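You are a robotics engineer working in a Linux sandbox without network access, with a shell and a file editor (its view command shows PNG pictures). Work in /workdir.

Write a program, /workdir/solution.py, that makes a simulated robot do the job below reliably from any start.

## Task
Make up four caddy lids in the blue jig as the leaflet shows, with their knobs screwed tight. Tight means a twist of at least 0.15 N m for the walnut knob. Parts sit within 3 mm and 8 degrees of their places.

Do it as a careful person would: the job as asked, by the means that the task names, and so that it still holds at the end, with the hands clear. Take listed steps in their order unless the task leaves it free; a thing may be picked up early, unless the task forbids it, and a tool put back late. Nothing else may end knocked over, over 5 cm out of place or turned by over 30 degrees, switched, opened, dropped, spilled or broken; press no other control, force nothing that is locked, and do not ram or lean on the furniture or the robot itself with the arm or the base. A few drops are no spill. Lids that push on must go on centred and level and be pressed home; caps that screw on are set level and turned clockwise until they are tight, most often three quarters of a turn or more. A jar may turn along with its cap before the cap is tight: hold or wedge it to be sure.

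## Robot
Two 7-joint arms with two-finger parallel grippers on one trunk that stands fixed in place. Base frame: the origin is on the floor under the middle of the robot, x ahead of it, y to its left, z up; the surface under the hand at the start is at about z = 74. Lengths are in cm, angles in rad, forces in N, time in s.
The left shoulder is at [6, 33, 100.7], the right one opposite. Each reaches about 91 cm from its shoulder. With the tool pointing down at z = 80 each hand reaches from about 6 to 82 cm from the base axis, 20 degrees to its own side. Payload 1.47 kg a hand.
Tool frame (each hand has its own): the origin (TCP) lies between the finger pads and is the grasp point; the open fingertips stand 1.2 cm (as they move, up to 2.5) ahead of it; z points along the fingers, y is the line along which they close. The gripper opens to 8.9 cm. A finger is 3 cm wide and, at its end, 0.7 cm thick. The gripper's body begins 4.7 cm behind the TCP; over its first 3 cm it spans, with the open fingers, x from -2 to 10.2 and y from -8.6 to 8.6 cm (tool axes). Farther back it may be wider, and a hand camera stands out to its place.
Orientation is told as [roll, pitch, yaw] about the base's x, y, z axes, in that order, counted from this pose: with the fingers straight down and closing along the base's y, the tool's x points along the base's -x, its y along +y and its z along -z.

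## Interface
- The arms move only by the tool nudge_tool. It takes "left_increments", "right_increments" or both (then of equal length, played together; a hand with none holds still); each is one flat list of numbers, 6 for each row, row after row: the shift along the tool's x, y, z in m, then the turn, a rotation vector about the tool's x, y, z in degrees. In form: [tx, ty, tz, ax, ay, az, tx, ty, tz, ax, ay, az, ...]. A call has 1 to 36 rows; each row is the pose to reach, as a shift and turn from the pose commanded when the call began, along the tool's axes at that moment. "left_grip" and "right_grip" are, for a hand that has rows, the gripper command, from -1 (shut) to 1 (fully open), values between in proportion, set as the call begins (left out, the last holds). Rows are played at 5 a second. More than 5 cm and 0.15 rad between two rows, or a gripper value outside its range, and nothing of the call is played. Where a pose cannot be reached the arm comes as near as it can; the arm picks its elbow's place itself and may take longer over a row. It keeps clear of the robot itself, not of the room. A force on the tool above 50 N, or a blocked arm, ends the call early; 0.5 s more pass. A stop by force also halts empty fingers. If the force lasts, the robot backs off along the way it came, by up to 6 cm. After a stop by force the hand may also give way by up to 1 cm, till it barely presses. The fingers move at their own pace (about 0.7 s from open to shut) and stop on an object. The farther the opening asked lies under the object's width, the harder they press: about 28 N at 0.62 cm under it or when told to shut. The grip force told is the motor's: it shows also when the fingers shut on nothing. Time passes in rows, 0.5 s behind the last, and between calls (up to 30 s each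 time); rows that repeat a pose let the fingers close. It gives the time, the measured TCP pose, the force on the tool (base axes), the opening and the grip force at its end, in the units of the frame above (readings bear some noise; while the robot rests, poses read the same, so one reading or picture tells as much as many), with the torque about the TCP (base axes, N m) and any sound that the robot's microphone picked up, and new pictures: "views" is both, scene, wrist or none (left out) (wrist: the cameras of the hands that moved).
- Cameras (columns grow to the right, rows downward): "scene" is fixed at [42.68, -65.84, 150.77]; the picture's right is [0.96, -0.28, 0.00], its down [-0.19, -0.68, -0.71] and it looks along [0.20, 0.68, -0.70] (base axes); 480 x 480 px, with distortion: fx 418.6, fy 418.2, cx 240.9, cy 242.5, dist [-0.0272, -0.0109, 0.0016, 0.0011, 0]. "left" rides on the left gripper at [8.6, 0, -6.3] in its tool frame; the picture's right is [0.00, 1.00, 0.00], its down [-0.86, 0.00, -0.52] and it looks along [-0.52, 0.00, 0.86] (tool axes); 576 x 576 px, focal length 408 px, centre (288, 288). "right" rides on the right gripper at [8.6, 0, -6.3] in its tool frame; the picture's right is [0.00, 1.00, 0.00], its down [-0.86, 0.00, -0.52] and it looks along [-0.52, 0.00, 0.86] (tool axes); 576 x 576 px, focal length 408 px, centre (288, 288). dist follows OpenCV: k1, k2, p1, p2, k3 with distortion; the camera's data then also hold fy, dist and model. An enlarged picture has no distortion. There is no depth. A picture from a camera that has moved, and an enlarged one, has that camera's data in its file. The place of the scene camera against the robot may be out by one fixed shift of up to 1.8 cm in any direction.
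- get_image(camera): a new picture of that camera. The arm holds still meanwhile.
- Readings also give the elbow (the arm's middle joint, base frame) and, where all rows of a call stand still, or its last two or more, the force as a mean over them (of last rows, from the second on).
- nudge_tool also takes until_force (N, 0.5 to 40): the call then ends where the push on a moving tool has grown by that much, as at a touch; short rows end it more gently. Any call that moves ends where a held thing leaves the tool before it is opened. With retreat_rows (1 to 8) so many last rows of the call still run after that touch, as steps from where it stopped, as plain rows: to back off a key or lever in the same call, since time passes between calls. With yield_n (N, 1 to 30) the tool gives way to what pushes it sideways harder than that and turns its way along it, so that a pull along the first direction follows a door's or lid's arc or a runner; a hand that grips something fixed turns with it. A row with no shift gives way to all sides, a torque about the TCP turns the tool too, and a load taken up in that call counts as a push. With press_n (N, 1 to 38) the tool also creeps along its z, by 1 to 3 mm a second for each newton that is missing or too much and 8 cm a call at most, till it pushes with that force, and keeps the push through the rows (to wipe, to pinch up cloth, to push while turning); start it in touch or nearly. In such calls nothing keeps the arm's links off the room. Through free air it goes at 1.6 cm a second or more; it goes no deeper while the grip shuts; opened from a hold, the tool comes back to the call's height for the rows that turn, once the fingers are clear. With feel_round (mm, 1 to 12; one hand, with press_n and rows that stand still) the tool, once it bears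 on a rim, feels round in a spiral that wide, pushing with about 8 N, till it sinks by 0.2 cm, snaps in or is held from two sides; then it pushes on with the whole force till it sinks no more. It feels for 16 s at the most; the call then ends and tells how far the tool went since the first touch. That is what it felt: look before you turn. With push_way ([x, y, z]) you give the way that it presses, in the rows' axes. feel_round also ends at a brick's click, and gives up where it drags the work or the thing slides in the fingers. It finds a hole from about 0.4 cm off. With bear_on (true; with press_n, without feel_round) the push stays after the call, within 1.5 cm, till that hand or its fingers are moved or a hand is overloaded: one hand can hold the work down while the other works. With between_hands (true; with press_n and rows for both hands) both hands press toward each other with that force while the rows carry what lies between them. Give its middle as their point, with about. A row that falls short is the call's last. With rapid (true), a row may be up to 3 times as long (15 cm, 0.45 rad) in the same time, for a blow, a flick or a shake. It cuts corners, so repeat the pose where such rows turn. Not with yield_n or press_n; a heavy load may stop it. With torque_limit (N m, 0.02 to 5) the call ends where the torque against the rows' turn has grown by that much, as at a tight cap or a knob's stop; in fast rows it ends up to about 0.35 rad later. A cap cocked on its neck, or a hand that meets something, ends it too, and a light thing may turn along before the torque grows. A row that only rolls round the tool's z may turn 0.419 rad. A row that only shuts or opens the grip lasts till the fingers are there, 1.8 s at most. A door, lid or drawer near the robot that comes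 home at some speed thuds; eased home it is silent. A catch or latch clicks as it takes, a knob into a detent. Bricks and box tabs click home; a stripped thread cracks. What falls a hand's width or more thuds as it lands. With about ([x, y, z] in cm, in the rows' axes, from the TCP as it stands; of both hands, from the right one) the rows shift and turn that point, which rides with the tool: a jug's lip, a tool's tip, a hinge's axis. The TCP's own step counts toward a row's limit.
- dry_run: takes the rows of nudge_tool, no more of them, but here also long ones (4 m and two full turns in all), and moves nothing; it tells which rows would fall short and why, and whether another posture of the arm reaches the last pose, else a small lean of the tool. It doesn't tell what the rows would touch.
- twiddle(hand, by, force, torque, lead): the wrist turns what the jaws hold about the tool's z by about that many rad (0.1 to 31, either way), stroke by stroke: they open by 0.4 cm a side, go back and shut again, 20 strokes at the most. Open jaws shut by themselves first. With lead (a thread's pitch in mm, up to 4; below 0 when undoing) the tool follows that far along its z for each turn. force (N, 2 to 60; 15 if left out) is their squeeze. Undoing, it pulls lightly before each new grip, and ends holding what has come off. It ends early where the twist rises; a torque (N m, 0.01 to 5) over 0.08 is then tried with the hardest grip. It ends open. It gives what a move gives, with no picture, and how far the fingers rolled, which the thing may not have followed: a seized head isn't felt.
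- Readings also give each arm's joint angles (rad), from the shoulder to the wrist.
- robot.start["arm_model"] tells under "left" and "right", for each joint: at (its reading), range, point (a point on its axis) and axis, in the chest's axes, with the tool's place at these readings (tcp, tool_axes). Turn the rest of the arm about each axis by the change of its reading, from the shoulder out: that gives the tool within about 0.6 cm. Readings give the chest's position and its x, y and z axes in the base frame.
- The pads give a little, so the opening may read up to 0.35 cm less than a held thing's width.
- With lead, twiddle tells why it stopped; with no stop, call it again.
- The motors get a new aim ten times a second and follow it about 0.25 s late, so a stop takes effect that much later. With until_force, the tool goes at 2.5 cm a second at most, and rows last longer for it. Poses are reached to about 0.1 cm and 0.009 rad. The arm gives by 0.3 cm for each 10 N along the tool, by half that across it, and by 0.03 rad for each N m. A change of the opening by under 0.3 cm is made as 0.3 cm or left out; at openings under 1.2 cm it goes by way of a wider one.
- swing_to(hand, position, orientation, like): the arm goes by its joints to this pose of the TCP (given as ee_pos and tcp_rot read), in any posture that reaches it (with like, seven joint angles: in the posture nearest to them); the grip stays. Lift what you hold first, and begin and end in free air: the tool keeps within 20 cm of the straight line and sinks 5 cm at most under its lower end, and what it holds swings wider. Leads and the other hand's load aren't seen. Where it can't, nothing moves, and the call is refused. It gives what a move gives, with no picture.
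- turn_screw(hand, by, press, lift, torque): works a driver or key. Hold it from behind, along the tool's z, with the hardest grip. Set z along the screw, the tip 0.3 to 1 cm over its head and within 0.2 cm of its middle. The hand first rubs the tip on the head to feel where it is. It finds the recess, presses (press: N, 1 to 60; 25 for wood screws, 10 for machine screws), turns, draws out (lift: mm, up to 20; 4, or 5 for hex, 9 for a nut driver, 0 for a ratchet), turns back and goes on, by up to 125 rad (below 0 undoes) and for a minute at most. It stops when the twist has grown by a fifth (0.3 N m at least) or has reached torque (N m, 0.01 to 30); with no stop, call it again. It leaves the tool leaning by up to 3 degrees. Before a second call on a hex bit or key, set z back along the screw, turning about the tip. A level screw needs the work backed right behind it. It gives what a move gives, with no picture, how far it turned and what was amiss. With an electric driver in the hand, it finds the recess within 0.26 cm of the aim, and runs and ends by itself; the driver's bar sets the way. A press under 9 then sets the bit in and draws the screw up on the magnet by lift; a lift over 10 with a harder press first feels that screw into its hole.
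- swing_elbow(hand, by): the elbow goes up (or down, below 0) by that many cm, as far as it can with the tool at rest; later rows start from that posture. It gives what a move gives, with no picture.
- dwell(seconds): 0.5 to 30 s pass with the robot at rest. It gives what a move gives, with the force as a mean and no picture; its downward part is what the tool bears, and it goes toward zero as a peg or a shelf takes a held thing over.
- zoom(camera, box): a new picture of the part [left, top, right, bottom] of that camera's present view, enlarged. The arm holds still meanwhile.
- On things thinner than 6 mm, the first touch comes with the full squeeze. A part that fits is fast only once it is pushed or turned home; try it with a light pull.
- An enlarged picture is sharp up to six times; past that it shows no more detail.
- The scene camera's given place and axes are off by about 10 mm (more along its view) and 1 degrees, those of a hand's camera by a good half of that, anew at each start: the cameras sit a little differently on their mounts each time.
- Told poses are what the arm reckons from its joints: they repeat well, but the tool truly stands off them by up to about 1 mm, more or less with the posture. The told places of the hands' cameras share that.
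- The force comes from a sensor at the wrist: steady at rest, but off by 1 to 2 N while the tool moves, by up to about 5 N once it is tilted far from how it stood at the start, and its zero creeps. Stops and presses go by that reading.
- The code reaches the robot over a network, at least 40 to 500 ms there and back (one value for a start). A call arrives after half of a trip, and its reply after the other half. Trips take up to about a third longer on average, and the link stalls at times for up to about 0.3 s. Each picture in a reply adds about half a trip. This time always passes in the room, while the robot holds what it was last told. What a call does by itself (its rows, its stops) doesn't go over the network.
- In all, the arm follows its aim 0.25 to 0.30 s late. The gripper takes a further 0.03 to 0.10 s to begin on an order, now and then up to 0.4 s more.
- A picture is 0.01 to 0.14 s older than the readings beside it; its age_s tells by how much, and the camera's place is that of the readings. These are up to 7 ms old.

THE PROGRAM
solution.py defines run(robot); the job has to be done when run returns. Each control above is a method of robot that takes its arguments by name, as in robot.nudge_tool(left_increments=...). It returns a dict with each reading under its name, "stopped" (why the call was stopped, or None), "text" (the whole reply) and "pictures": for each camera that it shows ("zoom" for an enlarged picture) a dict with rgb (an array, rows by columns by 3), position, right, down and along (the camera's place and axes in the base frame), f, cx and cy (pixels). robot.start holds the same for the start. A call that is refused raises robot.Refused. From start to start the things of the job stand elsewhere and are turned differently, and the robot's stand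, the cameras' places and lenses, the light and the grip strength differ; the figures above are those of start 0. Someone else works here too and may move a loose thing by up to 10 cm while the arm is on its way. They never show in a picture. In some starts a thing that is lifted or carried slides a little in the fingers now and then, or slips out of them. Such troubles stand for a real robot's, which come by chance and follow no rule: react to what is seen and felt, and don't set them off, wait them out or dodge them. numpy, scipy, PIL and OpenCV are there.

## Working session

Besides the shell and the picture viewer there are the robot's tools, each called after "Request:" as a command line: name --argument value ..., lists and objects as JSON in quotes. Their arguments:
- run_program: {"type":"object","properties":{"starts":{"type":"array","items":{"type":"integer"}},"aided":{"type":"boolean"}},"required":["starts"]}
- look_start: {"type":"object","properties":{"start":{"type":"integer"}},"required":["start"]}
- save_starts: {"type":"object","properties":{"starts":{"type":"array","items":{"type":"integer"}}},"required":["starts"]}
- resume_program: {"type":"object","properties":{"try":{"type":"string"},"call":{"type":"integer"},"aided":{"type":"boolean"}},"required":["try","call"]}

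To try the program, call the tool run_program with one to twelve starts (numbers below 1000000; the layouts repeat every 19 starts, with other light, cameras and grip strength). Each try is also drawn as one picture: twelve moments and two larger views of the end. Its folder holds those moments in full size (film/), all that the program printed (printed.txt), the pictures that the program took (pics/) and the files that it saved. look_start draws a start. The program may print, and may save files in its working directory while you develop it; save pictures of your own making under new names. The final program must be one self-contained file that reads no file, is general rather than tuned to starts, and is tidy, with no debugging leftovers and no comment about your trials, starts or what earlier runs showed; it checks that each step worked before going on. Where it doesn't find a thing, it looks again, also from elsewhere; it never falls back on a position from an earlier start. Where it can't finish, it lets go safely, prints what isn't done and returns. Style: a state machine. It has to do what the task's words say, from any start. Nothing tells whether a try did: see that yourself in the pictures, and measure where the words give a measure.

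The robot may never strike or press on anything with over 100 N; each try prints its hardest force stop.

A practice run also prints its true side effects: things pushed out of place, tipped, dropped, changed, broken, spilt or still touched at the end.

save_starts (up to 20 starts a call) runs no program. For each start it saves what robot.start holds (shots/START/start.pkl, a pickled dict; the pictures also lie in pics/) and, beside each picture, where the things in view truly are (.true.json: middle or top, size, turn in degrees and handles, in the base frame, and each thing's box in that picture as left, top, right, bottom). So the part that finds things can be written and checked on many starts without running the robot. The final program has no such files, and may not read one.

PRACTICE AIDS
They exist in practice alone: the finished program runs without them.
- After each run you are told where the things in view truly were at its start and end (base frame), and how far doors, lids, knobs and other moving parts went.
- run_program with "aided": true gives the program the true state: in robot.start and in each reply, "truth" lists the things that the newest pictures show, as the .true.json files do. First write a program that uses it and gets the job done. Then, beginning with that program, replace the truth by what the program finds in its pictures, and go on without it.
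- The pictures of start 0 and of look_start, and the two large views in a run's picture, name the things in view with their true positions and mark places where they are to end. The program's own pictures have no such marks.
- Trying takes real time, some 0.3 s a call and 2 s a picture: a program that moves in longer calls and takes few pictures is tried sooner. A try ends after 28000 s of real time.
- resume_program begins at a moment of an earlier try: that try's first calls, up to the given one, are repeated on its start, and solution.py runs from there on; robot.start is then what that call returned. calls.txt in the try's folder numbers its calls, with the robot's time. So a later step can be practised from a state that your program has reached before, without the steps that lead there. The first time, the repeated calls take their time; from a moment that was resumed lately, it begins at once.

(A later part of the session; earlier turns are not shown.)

View /workdir/tmp/scenes0.png

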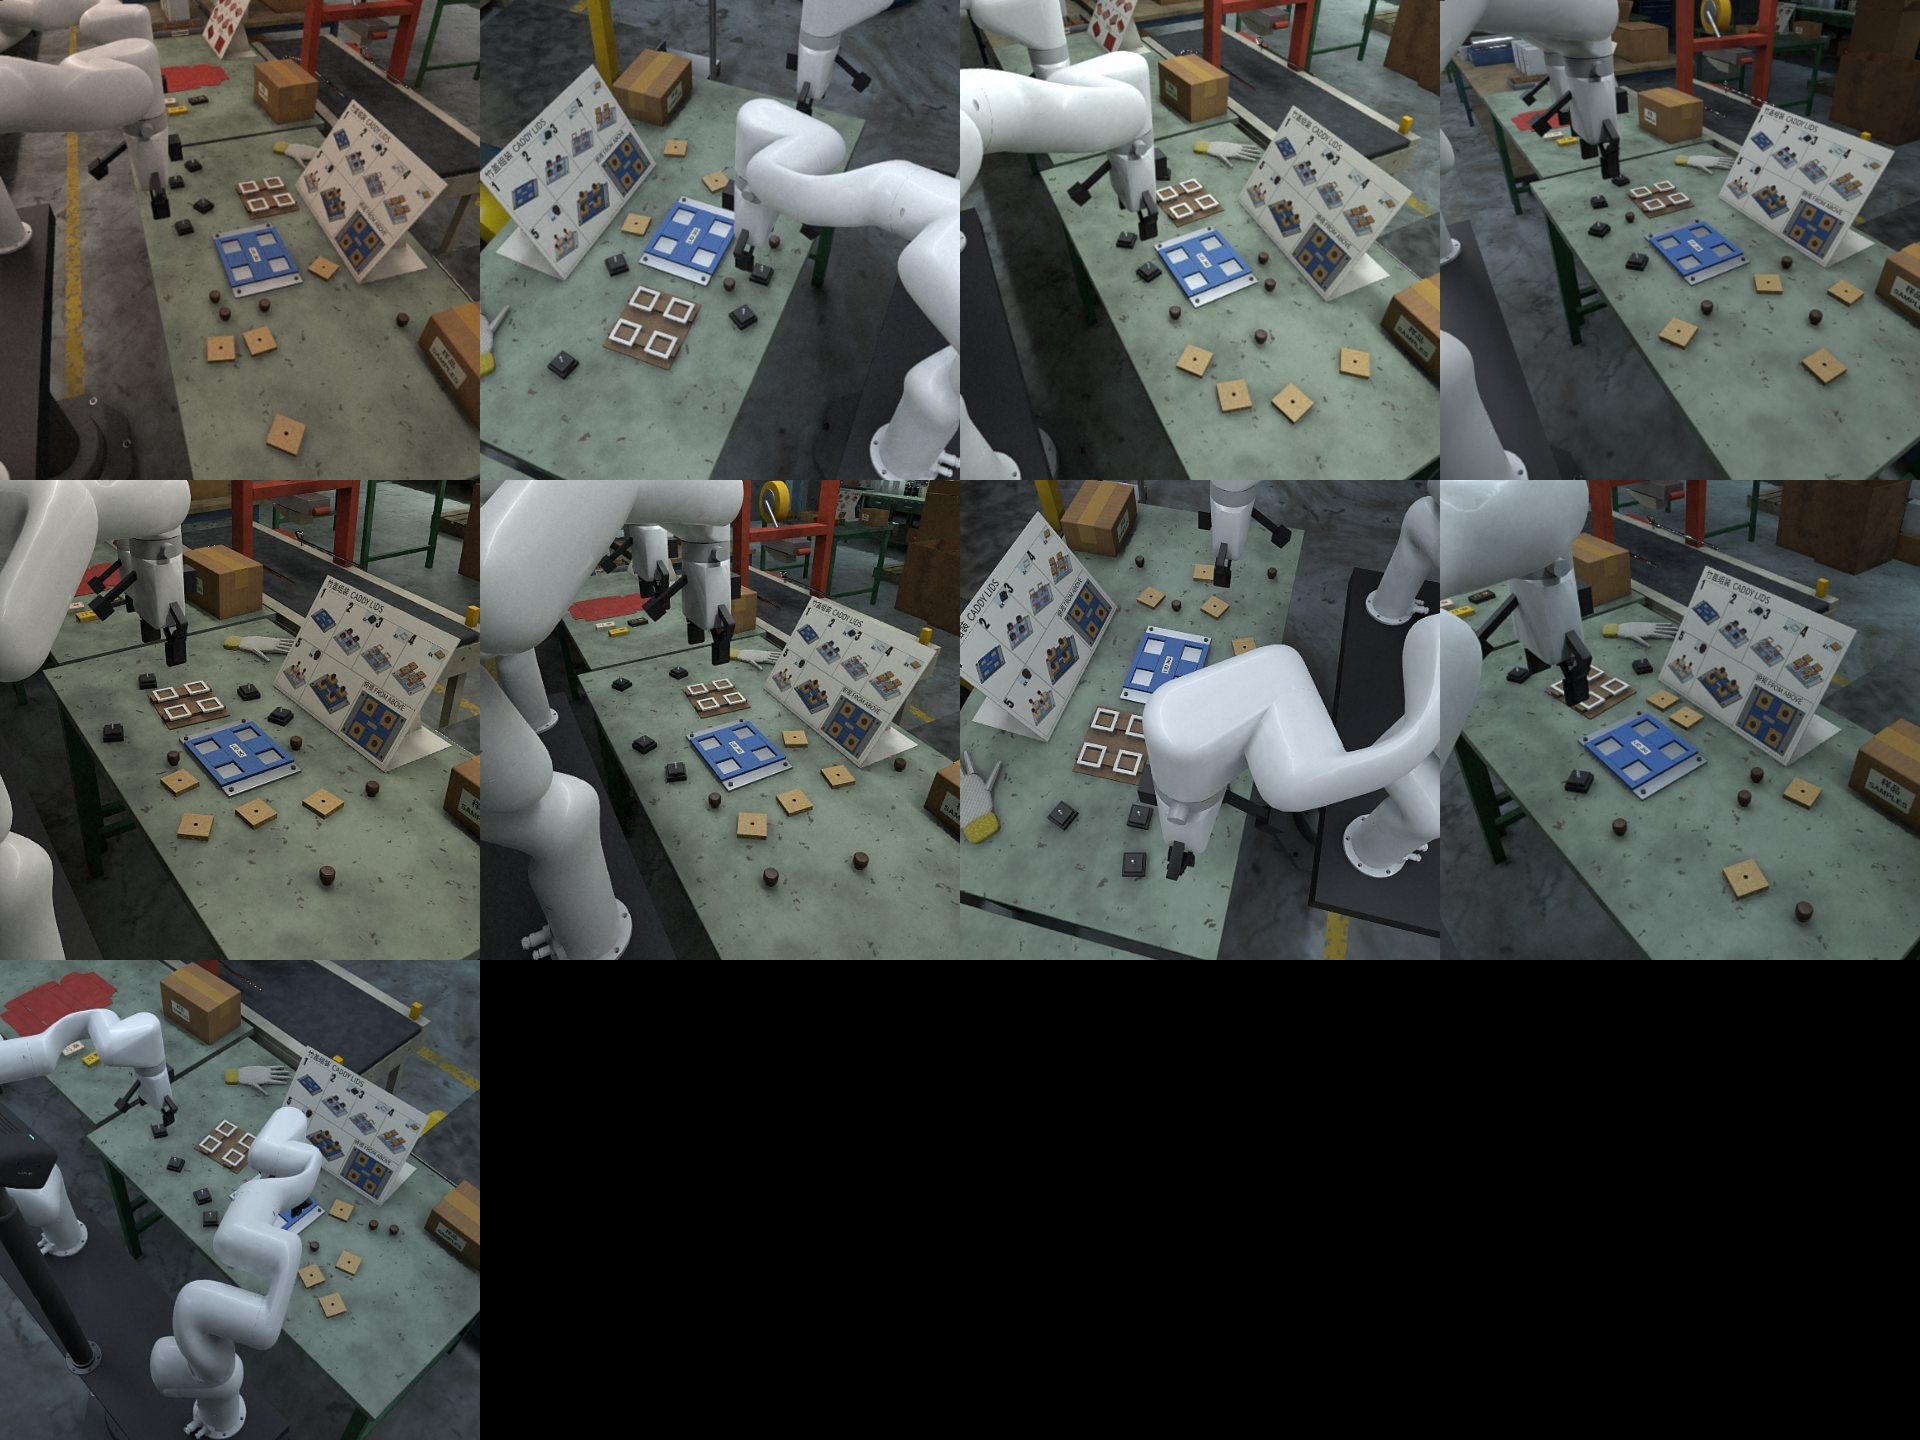

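View /workdir/tmp/scenes1.png

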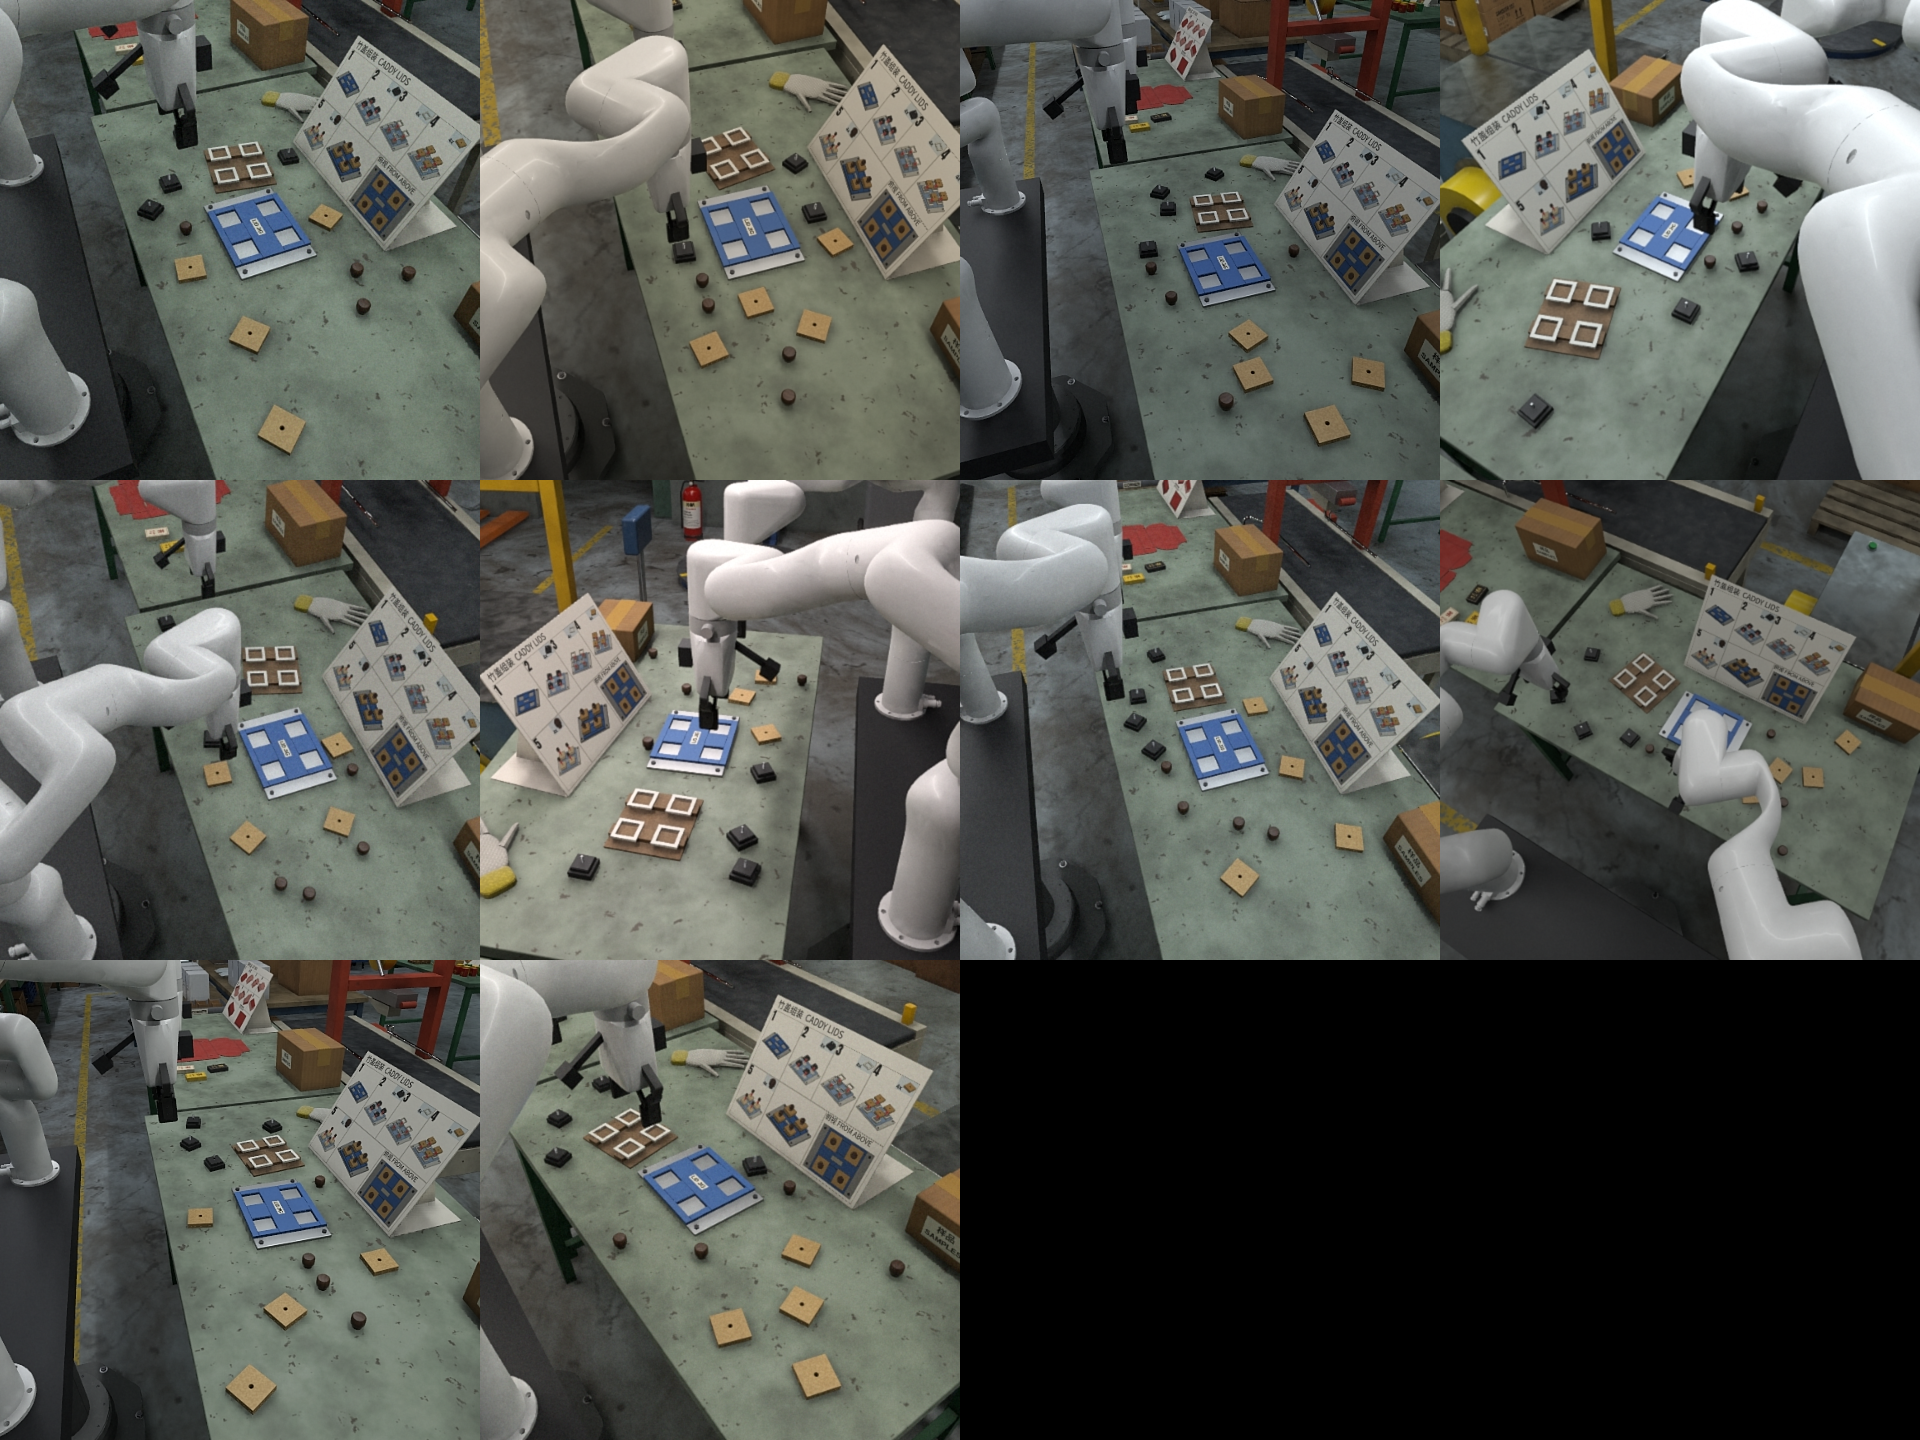

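```bash
cd /workdir; cat > solution.py <<'E'
import numpy as np
from PIL import Image
def run(robot):
    def z(cam,box,name):
        r=robot.zoom(camera=cam,box=box)
        p=r['pictures']['zoom']
        print(name,{k:v for k,v in p.items() if k!='rgb'},p['rgb'].shape)
        Image.fromarray(p['rgb']).save(name+'.png')
        return r
    r=z('scene',[265,85,480,300],'leaf')
    print(r['text']); print(r.keys()); print(r.get('truth'))
    z('scene',[295,90,395,190],'leaf1')
    z('scene',[350,120,470,240],'leaf2')
    z('scene',[270,150,370,250],'leaf3')
    z('scene',[325,195,425,295],'leaf4')
    z('scene',[175,215,305,345],'jig')
    z('scene',[140,175,240,275],'rack')
E
```

```text
(no output)
```

Request:
run_program --starts '[4]' --aided true

```text
start 4: the program ran to its end; ended at 2 s after 7 calls; force stops 0; side effects: none; picture: runs/002_start4/film.png
truly, at the start (base frame, cm): lid core middle [37.7, 26.1, 75.8], turned -20.0 degrees; lid seal middle [54.2, 34.9, 75.7], turned -96.0 degrees; bamboo top middle [51.6, -12.3, 74.6], turned -83.0 degrees; lid core middle [73.6, 13.6, 75.8], turned -152.0 degrees; lid seal middle [53.3, 25.9, 75.7], turned -96.0 degrees; bamboo top middle [43.2, 3.2, 74.6], turned -171.0 degrees; lid core middle [72.7, 26.8, 75.8], turned 83.0 degrees; lid seal middle [62.1, 34.1, 75.7], turned -96.0 degrees; bamboo top middle [40.3, -10.0, 74.6], turned -38.0 degrees; lid core middle [53.4, 44.4, 75.8], turned 162.0 degrees; lid seal middle [61.2, 25.1, 75.7], turned -96.0 degrees; bamboo top middle [64.1, -16.1, 74.6], turned 103.0 degrees; walnut knob middle [70.3, 2.4, 75.3], turned 59.0 degrees; walnut knob middle [74.3, -18.0, 75.3], turned -179.0 degrees; walnut knob middle [45.1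, 10.3, 75.3], turned 16.0 degrees; walnut knob middle [53.3, -32.0, 75.3], turned -83.0 degrees
truly, at the end (base frame, cm): lid core middle [37.7, 26.1, 75.8], turned -20.0 degrees; lid seal middle [54.2, 34.9, 75.7], turned -96.0 degrees; bamboo top middle [51.6, -12.3, 74.6], turned -83.0 degrees; lid core middle [73.6, 13.6, 75.8], turned -152.0 degrees; lid seal middle [53.3, 25.9, 75.7], turned -96.0 degrees; bamboo top middle [43.2, 3.2, 74.6], turned -171.0 degrees; lid core middle [72.7, 26.8, 75.8], turned 83.0 degrees; lid seal middle [62.1, 34.1, 75.7], turned -96.0 degrees; bamboo top middle [40.3, -10.0, 74.6], turned -38.0 degrees; lid core middle [53.4, 44.4, 75.8], turned 162.0 degrees; lid seal middle [61.2, 25.1, 75.7], turned -96.0 degrees; bamboo top middle [64.1, -16.1, 74.6], turned 103.0 degrees; walnut knob middle [70.3, 2.4, 75.3], turned 59.0 degrees; walnut knob middle [74.3, -18.0, 75.3], turned -179.0 degrees; walnut knob middle [45.1, 10.3, 75.3], turned 16.0 degrees; walnut knob middle [53.3, -32.0, 75.3], turned -83.0 degrees
8.0, 'tilt': 0, 'foot_top_z': [74.0, 75.2]}, {'name': 'lid core', 'centre': [53.4, 44.4, 75.8], 'size': [4.4, 4.4, 3.7], 'yaw': 162.0, 'tilt': 0, 'foot_top_z': [74.0, 77.7]}, {'name': 'lid seal', 'centre': [61.2, 25.1, 75.7], 'size': [5.1, 5.1, 0.5], 'yaw': -96.0, 'tilt': 0, 'foot_top_z': [75.5, 76.0]}, {'name': 'bamboo top', 'centre': [64.1, -16.1, 74.6], 'size': [5.6, 5.6, 1.2], 'yaw': 103.0, 'tilt': 0, 'foot_top_z': [74.0, 75.2]}, {'name': 'walnut knob', 'centre': [70.3, 2.4, 75.3], 'size': [2.6, 2.6, 2.6], 'yaw': 59.0, 'tilt': 0, 'foot_top_z': [74.0, 76.6]}, {'name': 'walnut knob', 'centre': [74.3, -18.0, 75.3], 'size': [2.6, 2.6, 2.6], 'yaw': -179.0, 'tilt': 0, 'foot_top_z': [74.0, 76.6]}, {'name': 'walnut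 knob', 'centre': [45.1, 10.3, 75.3], 'size': [2.6, 2.6, 2.6], 'yaw': 16.0, 'tilt': 0, 'foot_top_z': [74.0, 76.6]}, {'name': 'walnut knob', 'centre': [53.3, -32.0, 75.3], 'size': [2.6, 2.6, 2.6], 'yaw': -83.0, 'tilt': 0, 'foot_top_z': [74.0, 76.6]}]
leaf1 {'position': array([  4.99, -89.93, 151.21]), 'right': array([ 0.8744, -0.4853,  0.    ]), 'down': array([-0.2626, -0.4732, -0.8409]), 'along': array([ 0.408 ,  0.7352, -0.5412]), 'f': 3000.2, 'cx': -257.2, 'cy': 730.3, 'age_s': 0.112} (480, 480, 3)
leaf2 {'position': array([  4.99, -89.93, 151.21]), 'right': array([ 0.8744, -0.4853,  0.    ]), 'down': array([-0.2626, -0.4732, -0.8409]), 'along': array([ 0.408 ,  0.7352, -0.5412]), 'f': 2500.6, 'cx': -433.2, 'cy': 489.9, 'age_s': 0.078} (480, 480, 3)
leaf3 {'position': array([  4.99, -89.93, 151.21]), 'right': array([ 0.8744, -0.4853,  0.    ]), 'down': array([-0.2626, -0.4732, -0.8409]), 'along': array([ 0.408 ,  0.7352, -0.5412]), 'f': 3012.6, 'cx': -138.7, 'cy': 444.0, 'age_s': 0.111} (480, 480, 3)
leaf4 {'position': array([  4.99, -89.93, 151.21]), 'right': array([ 0.8744, -0.4853,  0.    ]), 'down': array([-0.2626, -0.4732, -0.8409]), 'along': array([ 0.408 ,  0.7352, -0.5412]), 'f': 3015.0, 'cx': -402.7, 'cy': 228.2, 'age_s': 0.077} (480, 480, 3)
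jig {'position': array([  4.99, -89.93, 151.21]), 'right': array([ 0.8744, -0.4853,  0.    ]), 'down': array([-0.2626, -0.4732, -0.8409]), 'along': array([ 0.408 ,  0.7352, -0.5412]), 'f': 2321.5, 'cx': 243.3, 'cy': 101.5, 'age_s': 0.11} (480, 480, 3)
rack {'position': array([  4.99, -89.93, 151.21]), 'right': array([ 0.8744, -0.4853,  0.    ]), 'down': array([-0.2626, -0.4732, -0.8409]), 'along': array([ 0.408 ,  0.7352, -0.5412]), 'f': 3017.5, 'cx': 484.2, 'cy': 324.1, 'age_s': 0.086} (480, 480, 3)
```

```bash
cd /workdir; ls -R runs/002_start4 | head -40; cat runs/002_start4/calls.txt; head -c 2500 runs/002_start4/printed.txt; cat > tile.py <<'E'
import sys
from PIL import Image, ImageDraw
def tile(files,out,cols=3,size=None):
    ims=[Image.open(f).convert('RGB') for f in files]
    if size: ims=[i.resize((size,size),Image.LANCZOS) for i in ims]
    w=max(i.width for i in ims);h=max(i.height for i in ims)
    rows=(len(ims)+cols-1)//cols
    W=Image.new('RGB',(w*cols,h*rows))
    d=ImageDraw.Draw(W)
    for j,i in enumerate(ims):
        W.paste(i,((j%cols)*w,(j//cols)*h)); d.text(((j%cols)*w+3,(j//cols)*h+3),files[j].split('/')[-1],fill=(255,255,0))
    W.save(out)
if __name__=='__main__':
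    tile(sys.argv[4:],sys.argv[1],int(sys.argv[2]),int(sys.argv[3]) or None)
E
cd runs/002_start4; python3 ../../tile.py /workdir/tmp/a.png 3 0 leaf.png leaf1.png leaf2.png leaf3.png leaf4.png jig.png
```

```text
runs/002_start4:
calls.txt
film
film.png
jig.png
leaf.png
leaf1.png
leaf2.png
leaf3.png
leaf4.png
pics
printed.txt
rack.png
solution.py

runs/002_start4/film:
00_0s.png
01_0s.png
02_0s.png
03_0s.png
04_0s.png
05_0s.png
06_2s.png
07_2s.png
08_2s.png
09_2s.png
10_2s.png
11_2s.png

runs/002_start4/pics:
000_left.json
000_left.png
000_right.json
000_right.png
000_scene.json
000_scene.png
001_zoom.json
001_zoom.png
002_zoom.json
002_zoom.png
1 0.1 s zoom
2 0.4 s zoom
3 0.7 s zoom
4 1.0 s zoom
5 1.3 s zoom
6 1.6 s zoom
7 1.9 s zoom
leaf {'position': array([  4.99, -89.93, 151.21]), 'right': array([ 0.8744, -0.4853,  0.    ]), 'down': array([-0.2626, -0.4732, -0.8409]), 'along': array([ 0.408 ,  0.7352, -0.5412]), 'f': 1397.1, 'cx': -53.5, 'cy': 352.1, 'age_s': 0.079} (480, 480, 3)
2.22 times; it has an f, cx and cy of its own
dict_keys(['stopped', 'text', '2.22 times; it has an f, cx and cy of its own', 'truth', 'pictures'])
[{'name': 'lid core', 'centre': [37.7, 26.1, 75.8], 'size': [4.4, 4.4, 3.7], 'yaw': -20.0, 'tilt': 0, 'foot_top_z': [74.0, 77.7]}, {'name': 'lid seal', 'centre': [54.2, 34.9, 75.7], 'size': [5.1, 5.1, 0.5], 'yaw': -96.0, 'tilt': 0, 'foot_top_z': [75.5, 76.0]}, {'name': 'bamboo top', 'centre': [51.6, -12.3, 74.6], 'size': [5.6, 5.6, 1.2], 'yaw': -83.0, 'tilt': 0, 'foot_top_z': [74.0, 75.2]}, {'name': 'lid core', 'centre': [73.6, 13.6, 75.8], 'size': [4.4, 4.4, 3.7], 'yaw': -152.0, 'tilt': 0, 'foot_top_z': [74.0, 77.7]}, {'name': 'lid seal', 'centre': [53.3, 25.9, 75.7], 'size': [5.1, 5.1, 0.5], 'yaw': -96.0, 'tilt': 0, 'foot_top_z': [75.5, 76.0]},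 {'name': 'bamboo top', 'centre': [43.2, 3.2, 74.6], 'size': [5.6, 5.6, 1.2], 'yaw': -171.0, 'tilt': 0, 'foot_top_z': [74.0, 75.2]}, {'name': 'lid core', 'centre': [72.7, 26.8, 75.8], 'size': [4.4, 4.4, 3.7], 'yaw': 83.0, 'tilt': 0, 'foot_top_z': [74.0, 77.7]}, {'name': 'lid seal', 'centre': [62.1, 34.1, 75.7], 'size': [5.1, 5.1, 0.5], 'yaw': -96.0, 'tilt': 0, 'foot_top_z': [75.5, 76.0]}, {'name': 'bamboo top', 'centre': [40.3, -10.0, 74.6], 'size': [5.6, 5.6, 1.2], 'yaw': -38.0, 'tilt': 0, 'foot_top_z': [74.0, 75.2]}, {'name': 'lid core', 'centre': [53.4, 44.4, 75.8], 'size': [4.4, 4.4, 3.7], 'yaw': 162.0, 'tilt': 0, 'foot_top_z': [74.0, 77.7]}, {'name': 'lid seal', 'centre': [61.2, 25.1, 75.7], 'size': [5.1, 5.1, 0.5], 'yaw': -96.0, 'tilt': 0, 'foot_top_z': [75.5, 76.0]}, {'name': 'bamboo top', 'centre': [64.1, -16.1, 74.6], 'size': [5.6, 5.6, 1.2], 'yaw': 103.0, 'tilt': 0, 'foot_top_z': [74.0, 75.2]}, {'name': 'walnut knob', 'centre': [70.3, 2.4, 75.3], 'size': [2.6, 2.6, 2.6], 'yaw': 59.0, 'tilt': 0, 'foot_top_z': [74.0, 76.6]}, {'name': 'walnut knob', 'centre': [74.3, -18.0, 75.3], 'size': [2.6, 2.6, 2.6], 'yaw': -179.0, 'tilt': 0, 'foot_top_z': [74.0, 76.6]}, {'name': 'walnut knob', 'centre': [45.1, 10.3, 75.3], 'size': [2.6, 2.6, 2.6], 'yaw': 16.0, 'tilt': 0, 'foot_top_z': [74.0, 76.6]}, {'name': 'walnut knob', 'centre': [53.3, -32.0, 75.3], 'size': [2.6, 2.6, 2.6], 'yaw': -83.0, 'tilt': 0, 'foot_top_z': [74.0, 76.
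```

View /workdir/tmp/a.png

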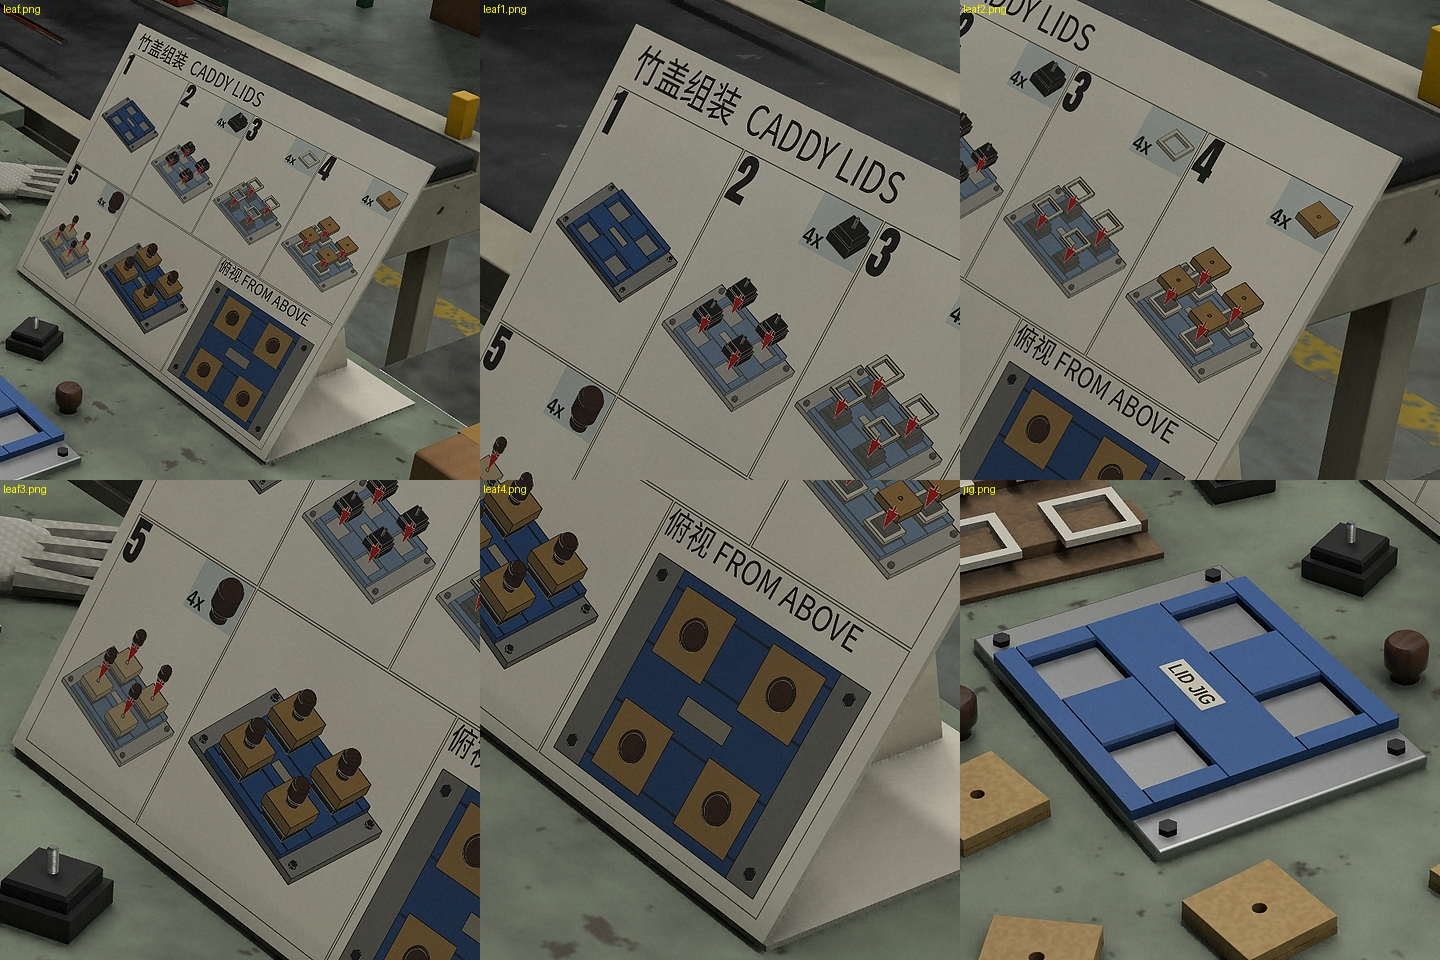

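```bash
cd /workdir; mkdir -p dev; cat > dev/base0.py <<'E'
import numpy as np, pickle
from PIL import Image
from scipy.spatial.transform import Rotation as Rot
R0=np.diag([-1.,1,-1])
def rot(yaw,pitch=0,roll=0): return Rot.from_euler('xyz',[roll,pitch,yaw]).as_matrix()@R0
class A:
    def __init__(s,robot):
        s.r=robot; s.last=dict(robot.start); s.log=[]
    def upd(s,r):
        s.last.update(r); return r
    def pose(s,h):
        return np.array(s.last[h+'_ee_pos']),Rot.from_euler('xyz',s.last[h+'_tcp_rot']).as_matrix()@R0
    def rows(s,h,p,R,step=4.,ang=.13,hold=0):
        p0,Ra=s.pose(h)
        d=Ra.T@(np.array(p)-p0); w=Rot.from_matrix(Ra.T@R).as_rotvec()
        n=int(max(1,np.ceil(np.linalg.norm(d)/step),np.ceil(np.linalg.norm(w)/ang)))
        return [np.r_[d/100*min(1,k/n),np.degrees(w)*min(1,k/n)] for k in range(1,n+1+hold)]
    def move(s,h,p,R,step=4.,grip=None,hold=0,**kw):
        rows=s.rows(h,p,R,step,hold=hold)
        a={h+'_increments':[float(x) for x in np.ravel(rows[:36])]}
        if grip is not None: a[h+'_grip']=float(np.clip(grip/8.9*2-1,-1,1))
        r=s.upd(s.r.nudge_tool(**a,**kw))
        p1,R1=s.pose(h)
        print('mv',h,np.round(p,2),'err',np.round(p1-p,2),np.round(Rot.from_matrix(R1@R.T).as_rotvec(),3),r['stopped'],'F',r.get(h+'_force'),'w',r.get(h+'_width'),r.get(h+'_grip_force'),'q',r.get(h+'_joint angles'))
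        return r
    def shot(s,h,name,box=None):
        r=s.r.get_image(camera=h) if box is None else s.r.zoom(camera=h,box=box)
        p=r['pictures'][h if box is None else 'zoom']
        Image.fromarray(p['rgb']).save(name+'.png')
        pickle.dump(dict(p,pose=s.pose(h) if h!='scene' else None,truth=r.get('truth')),open(name+'.pkl','wb'))
        return r
    def look(s,h,target,dist,yaw,pitch=0):
        R=rot(yaw,pitch)
        al=R@np.array([-.515,0,.857])
        p=np.array(target)-al*dist-R@np.array([8.6,0,-6.3])
        return s.move(h,p,R)
E
cat dev/base0.py - > solution.py <<'E'
def run(robot):
    a=A(robot)
    J=[56.6,4.3,75.2]
    print(robot.start['text'])
    r=a.look('right',J,30,0,0.3); print(r['text']); print(r.keys())
    r=a.shot('right','j0'); print(r['text'],r.keys())
    for i,(d,y,p) in enumerate([(26,0,0.54),(25,0,0),(25,-0.7,0),(25,-1.57,0),(25,-1.57,0.4),(25,0.5,0),(26,0,-0.35)]):
        a.look('right',J,d,y,p); a.shot('right','j%d'%(i+1))
    a.look('right',J,22,0,0); a.shot('right','j8'); a.shot('right','j8z',[130,130,290,290]);a.shot('right','j8y',[290,290,450,450])
    a.move('right',[45,-25,95],rot(0))
    a.look('right',[53.3,-32,75.3],24,0,-0.55); a.shot('right','k0'); a.shot('right','k0z',[238,238,338,338])
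    a.look('right',[53.3,-32,75.3],20,0,0); a.shot('right','k1'); a.shot('right','k1z',[238,238,338,338])
    a.look('right',[51.6,-12.3,75],20,0,0); a.shot('right','t1'); a.shot('right','t1z',[188,188,388,388])
    a.look('left',[53.4,44.4,75.5],20,0,0); a.shot('left','c1'); a.shot('left','c1z',[198,198,378,378])
    a.look('left',[53.4,44.4,75.5],24,0,-0.55); a.shot('left','c0'); a.shot('left','c0z',[218,218,358,358])
    a.look('left',[54.2,34.9,76],24,0,-0.5); a.shot('left','s0'); a.shot('left','s0z',[188,188,388,388])
    a.look('left',[57.7,30,76],24,0,0.3); a.shot('left','s1')
    for p,R in [([83,33,76],rot(0)),([83,33,76],rot(0,-0.3)),([55,30,80],rot(-1.5)),([55,30,80],rot(2.5))]:
        r=robot.dry_run(left_increments=[float(x) for x in np.ravel(a.rows('left',p,R,10,.5))])
        print(r)
E
```

```text
(no output)
```

Request:
run_program --starts '[4]' --aided true

```text
start 4: the program ran to its end; ended at 46 s after 45 calls; force stops 0; side effects: none; picture: runs/003_start4/film.png
truly, at the start (base frame, cm): lid core middle [37.7, 26.1, 75.8], turned -20.0 degrees; lid seal middle [54.2, 34.9, 75.7], turned -96.0 degrees; bamboo top middle [51.6, -12.3, 74.6], turned -83.0 degrees; lid core middle [73.6, 13.6, 75.8], turned -152.0 degrees; lid seal middle [53.3, 25.9, 75.7], turned -96.0 degrees; bamboo top middle [43.2, 3.2, 74.6], turned -171.0 degrees; lid core middle [72.7, 26.8, 75.8], turned 83.0 degrees; lid seal middle [62.1, 34.1, 75.7], turned -96.0 degrees; bamboo top middle [40.3, -10.0, 74.6], turned -38.0 degrees; lid core middle [53.4, 44.4, 75.8], turned 162.0 degrees; lid seal middle [61.2, 25.1, 75.7], turned -96.0 degrees; bamboo top middle [64.1, -16.1, 74.6], turned 103.0 degrees; walnut knob middle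 [70.3, 2.4, 75.3], turned 59.0 degrees; walnut knob middle [74.3, -18.0, 75.3], turned -179.0 degrees; walnut knob middle [45.1, 10.3, 75.3], turned 16.0 degrees; walnut knob middle [53.3, -32.0, 75.3], turned -83.0 degrees
truly, at the end (base frame, cm): lid seal middle [54.2, 34.9, 75.7], turned -96.0 degrees; bamboo top middle [51.6, -12.3, 74.6], turned -83.0 degrees; lid seal middle [53.3, 25.9, 75.7], turned -96.0 degrees; bamboo top middle [43.2, 3.2, 74.6], turned -171.0 degrees; lid core middle [72.7, 26.8, 75.8], turned 83.0 degrees; lid seal middle [62.1, 34.1, 75.7], turned -96.0 degrees; bamboo top middle [40.3, -10.0, 74.6], turned -38.0 degrees; lid core middle [53.4, 44.4, 75.8], turned 162.0 degrees; lid seal middle [61.2, 25.1, 75.7], turned -96.0 degrees; bamboo top middle [64.1, -16.1, 74.6], turned 103.0 degrees; walnut knob middle [74.3, -18.0, 75.3], turned -179.0 degrees; walnut knob middle [53.3, -32.0, 75.3], turned -83.0 degrees; seal board middle [57.7, 30.0, 74.7], turned -96.0 degrees; leaflet middle [90.1, 7.1, 87.3], turned -89.0 degrees
6.6]}, {'name': 'walnut knob', 'centre': [45.1, 10.3, 75.3], 'size': [2.6, 2.6, 2.6], 'yaw': 16.0, 'tilt': 0, 'foot_top_z': [74.0, 76.6]}, {'name': 'walnut knob', 'centre': [53.3, -32.0, 75.3], 'size': [2.6, 2.6, 2.6], 'yaw': -83.0, 'tilt': 0, 'foot_top_z': [74.0, 76.6]}], 'pictures': {}}
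{'stopped': None, 'text': 'every row is in reach', 'every row is in reach': '', 'truth': [{'name': 'lid core', 'centre': [37.7, 26.1, 75.8], 'size': [4.4, 4.4, 3.7], 'yaw': -20.0, 'tilt': 0, 'foot_top_z': [74.0, 77.7]}, {'name': 'lid seal', 'centre': [54.2, 34.9, 75.7], 'size': [5.1, 5.1, 0.5], 'yaw': -96.0, 'tilt': 0, 'foot_top_z': [75.5, 76.0]}, {'name': 'bamboo top', 'centre': [51.6, -12.3, 74.6], 'size': [5.6, 5.6, 1.2], 'yaw': -83.0, 'tilt': 0, 'foot_top_z': [74.0, 75.2]}, {'name': 'lid core', 'centre': [73.6, 13.6, 75.8], 'size': [4.4, 4.4, 3.7], 'yaw': -152.0, 'tilt': 0, 'foot_top_z': [74.0, 77.7]}, {'name': 'lid seal', 'centre': [53.3, 25.9, 75.7], 'size': [5.1, 5.1, 0.5], 'yaw': -96.0, 'tilt': 0, 'foot_top_z': [75.5, 76.0]}, {'name': 'bamboo top', 'centre': [43.2, 3.2, 74.6], 'size': [5.6, 5.6, 1.2], 'yaw': -171.0, 'tilt': 0, 'foot_top_z': [74.0, 75.2]}, {'name': 'lid core', 'centre': [72.7, 26.8, 75.8], 'size': [4.4, 4.4, 3.7], 'yaw': 83.0, 'tilt': 0, 'foot_top_z': [74.0, 77.7]}, {'name': 'lid seal', 'centre': [62.1, 34.1, 75.7], 'size': [5.1, 5.1, 0.5], 'yaw': -96.0, 'tilt': 0, 'foot_top_z': [75.5, 76.0]}, {'name': 'bamboo top', 'centre': [40.3, -10.0, 74.6], 'size': [5.6, 5.6, 1.2], 'yaw': -38.0, 'tilt': 0, 'foot_top_z': [74.0, 75.2]}, {'name': 'lid core', 'centre': [53.4, 44.4, 75.8], 'size': [4.4, 4.4, 3.7], 'yaw': 162.0, 'tilt': 0, 'foot_top_z': [74.0, 77.7]}, {'name': 'lid seal', 'centre': [61.2, 25.1, 75.7], 'size': [5.1, 5.1, 0.5], 'yaw': -96.0, 'tilt': 0, 'foot_top_z': [75.5, 76.0]}, {'name': 'bamboo top', 'centre': [64.1, -16.1, 74.6], 'size': [5.6, 5.6, 1.2], 'yaw': 103.0, 'tilt': 0, 'foot_top_z': [74.0, 75.2]}, {'name': 'walnut knob', 'centre': [70.3, 2.4, 75.3], 'size': [2.6, 2.6, 2.6], 'yaw': 59.0, 'tilt': 0, 'foot_top_z': [74.0, 76.6]}, {'name':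 'walnut knob', 'centre': [74.3, -18.0, 75.3], 'size': [2.6, 2.6, 2.6], 'yaw': -179.0, 'tilt': 0, 'foot_top_z': [74.0, 76.6]}, {'name': 'walnut knob', 'centre': [45.1, 10.3, 75.3], 'size': [2.6, 2.6, 2.6], 'yaw': 16.0, 'tilt': 0, 'foot_top_z': [74.0, 76.6]}, {'name': 'walnut knob', 'centre': [53.3, -32.0, 75.3], 'size': [2.6, 2.6, 2.6], 'yaw': -83.0, 'tilt': 0, 'foot_top_z': [74.0, 76.6]}], 'pictures': {}}
```

```bash
cd /workdir; cut -c1-420 runs/003_start4/printed.txt | tail -n +20; cd runs/003_start4; python3 ../../tile.py /workdir/tmp/a.png 3 0 j0.png j1.png j2.png j4.png j8z.png j8y.png;  python3 ../../tile.py /workdir/tmp/b.png 4 480 k0z.png k1z.png t1z.png c1z.png c0z.png s0z.png s1.png j7.png
```

```text
mv right [55.79  4.3  95.77] err [ 0.05 -0.01  0.15] [ 0.005 -0.003  0.002] None F [-0.1, 0.1, 0.0] w 8.88 0.0 q [0.552, 0.902, 0.059, 0.703, 0.124, 1.78, -2.539]
time_s: 2.6
left_ee_pos: [49.58, 33.78, 97.99]
left_tcp_rot: [0.002, 0.0, -0.003]
left_force: [0.1, 0.0, -0.2]
left_moment: [0.0, 0.02, 0.01]
left_width: 8.88
left_grip_force: 0.0
left_joint angles: [-1.541, 0.815, 1.878, 2.075, -0.777, 1.433, -2.546]
left_elbow: [11.59, 53.11, 122.0]
right_ee_pos: [55.84, 4.29, 95.92]
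right_tcp_rot: [0.005, 0.297, 0.003]
right_force: [-0.1, 0.1, 0.0]
right_moment: [0.0, -0.01, 0.0]
right_width: 8.88
right_grip_force: 0.0
right_joint angles: [0.552, 0.902, 0.059, 0.703, 0.124, 1.78, -2.539]
right_elbow: [28.2, -19.02, 114.7]
right joints allow a turn about the tool's z of: [5.76, -0.524]
chest position: [-0.01, 0.03, 100.71]
chest axes: [[1.0, 0.0, 0.0], [0.0, 1.0, 0.0], [0.0, 0.0, 1.0]]
dict_keys(['stopped', 'text', 'time_s', 'left_ee_pos', 'left_tcp_rot', 'left_force', 'left_moment', 'left_width', 'left_grip_force', 'left_joint angles', 'left_elbow', 'right_ee_pos', 'right_tcp_rot', 'right_force', 'right_moment', 'right_width', 'right_grip_force', 'right_joint angles', 'right_elbow', "right joints allow a turn about the tool's z of", 'chest position', 'chest axes', 'truth', 'pictures'])
taken dict_keys(['stopped', 'text', 'taken', 'truth', 'pictures'])
mv right [60.71  4.3  91.37] err [-4.47 -0.01  4.18] [-0.002 -0.22   0.003] None F [-0.1, 0.3, 0.5] w 8.88 0.0 q [0.55, 1.056, 0.068, 0.438, 0.122, 1.915, -2.527]
mv right [52.32  4.3  90.32] err [-0.01  0.06 -0.14] [ 0.     0.004 -0.003] None F [-0.1, 0.2, 0.0] w 8.88 0.2 q [0.675, 0.48, 0.003, 1.585, 0.0, 1.082, -2.459]
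mv right [53.33  7.05 90.32] err [-0.01 -0.02  0.03] [ 0.003 -0.005  0.002] None F [0.0, 0.3, -0.1] w 8.88 0.0 q [0.766, 0.56, -0.086, 1.457, 0.051, 1.121, -1.77]
mv right [56.6   8.57 90.32] err [-0.03 -0.   -0.05] [ 0.     0.    -0.001] None F [0.0, -0.2, 0.1] w 8.88 0.1 q [0.848, 0.723, -0.25, 1.213, 0.173, 1.227, -0.97]
mv right [56.6   2.35 90.8 ] err [-0.01 -0.04  0.05] [-0.002 -0.002 -0.002] None F [0.0, 0.1, -0.2] w 8.88 0.1 q [0.618, 0.421, -0.124, 1.733, 0.532, 0.86, -1.388]
mv right [52.85  2.25 90.32] err [ 0.04  0.11 -0.01] [-0.     0.001  0.004] None F [0.0, 0.3, -0.3] w 8.88 0.1 q [0.562, 0.452, 0.101, 1.627, -0.051, 1.07, -2.967]
mv right [46.62  4.3  88.57] err [-0.03 -0.04 -0.  ] [ 0.007 -0.001 -0.005] None F [0.0, -0.4, 0.0] w 8.88 0.1 q [0.826, 0.22, -0.023, 2.096, -0.426, 0.618, -2.007]
mv right [53.87  4.3  87.75] err [-0.04 -0.06 -0.04] [-0.005  0.002  0.   ] None F [0.3, 0.1, 0.0] w 8.88 0.1 q [0.646, 0.545, 0.021, 1.555, -0.016, 1.047, -2.47]
mv right [ 45 -25  95] err [0.14 0.09 0.09] [-0.003  0.     0.   ] None F [0.2, -0.1, -0.2] w 8.88 0.1 q [0.349, -0.216, -0.138, 2.316, -0.037, 1.04, -2.908]
mv right [ 42.64 -32.    85.5 ] err [-0.04  0.04 -0.05] [ 0.004 -0.    -0.002] None F [0.0, 0.3, -0.5] w 8.88 0.0 q [-0.08, -0.318, -0.037, 3.002, -0.522, -0.105, -2.721]
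mv right [ 51.6  -32.    86.14] err [-0.07 -0.12 -0.01] [-0.001 -0.     0.002] None F [0.0, 0.1, -0.2] w 8.88 0.2 q [1.798, -0.745, -1.63, 2.187, -0.866, 1.096, -2.505]
mv right [ 49.9  -12.3   85.84] err [-0.02  0.04 -0.05] [-0.003  0.002  0.   ] None F [0.4, -0.2, -0.2] w 8.88 0.0 q [2.363, -0.719, -1.759, 2.077, -0.826, 1.082, -2.124]
mv left [51.7  44.4  86.34] err [ 0.02 -0.05 -0.06] [ 0.     0.002 -0.005] None F [-0.1, -0.3, -0.3] w 8.88 0.1 q [-1.552, 0.937, 1.55, 2.105, -1.014, 1.251, -2.693]
mv left [42.74 44.4  85.7 ] err [-0.07 -0.02  0.08] [-0.     0.     0.003] None F [0.1, 0.2, -0.3] w 8.88 0.1 q [-2.34, 1.098, 1.707, 2.784, -1.611, 0.695, -2.513]
mv left [44.06 34.9  86.72] err [ 0.05 -0.02  0.04] [ 0.002 -0.001  0.008] None F [0.3, 0.2, -0.2] w 8.88 0.0 q [-2.07, 1.005, 1.85, 2.786, -1.56, 0.794, -2.176]
mv left [58.32 30.   90.74] err [-0.02  0.1  -0.08] [-0.005  0.004 -0.004] None F [0.6, 0.0, 0.0] w 8.88 0.2 q [-0.792, 0.935, 1.302, 1.484, -0.745, 1.667, -2.606]
{'stopped': None, 'text': 'left hand would fall short: row 3 (row 3: the arm is stretched; short by 7.9 cm and 0.087 rad; no clear posture reaches the last pose from here; it does with the tool turned by [0.0, -0.524, 0.0] rad about the base axes)', 'left hand would fall short': 'row 3 (row 3: the arm is stretched; short by 7.9 cm and 0.087 rad; no clear posture reaches the last pose from here; it does with the tool 
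{'stopped': None, 'text': 'every row is in reach', 'every row is in reach': '', 'truth': [{'name': 'lid core', 'centre': [37.7, 26.1, 75.8], 'size': [4.4, 4.4, 3.7], 'yaw': -20.0, 'tilt': 0, 'foot_top_z': [74.0, 77.7]}, {'name': 'lid seal', 'centre': [54.2, 34.9, 75.7], 'size': [5.1, 5.1, 0.5], 'yaw': -96.0, 'tilt': 0, 'foot_top_z': [75.5, 76.0]}, {'name': 'bamboo top', 'centre': [51.6, -12.3, 74.6], 'size': [5.6, 5.
{'stopped': None, 'text': 'left hand would fall short: row 3, 4 (row 3: joint 7 at its end (1 is at the shoulder); short by 2.5 cm and 0.367 rad; another posture of the arm reaches the last pose)', 'left hand would fall short': 'row 3, 4 (row 3: joint 7 at its end (1 is at the shoulder); short by 2.5 cm and 0.367 rad; another posture of the arm reaches the last pose)', 'truth': [{'name': 'lid core', 'centre': [37.7, 
{'stopped': None, 'text': 'every row is in reach', 'every row is in reach': '', 'truth': [{'name': 'lid core', 'centre': [37.7, 26.1, 75.8], 'size': [4.4, 4.4, 3.7], 'yaw': -20.0, 'tilt': 0, 'foot_top_z': [74.0, 77.7]}, {'name': 'lid seal', 'centre': [54.2, 34.9, 75.7], 'size': [5.1, 5.1, 0.5], 'yaw': -96.0, 'tilt': 0, 'foot_top_z': [75.5, 76.0]}, {'name': 'bamboo top', 'centre': [51.6, -12.3, 74.6], 'size': [5.6, 5.
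```

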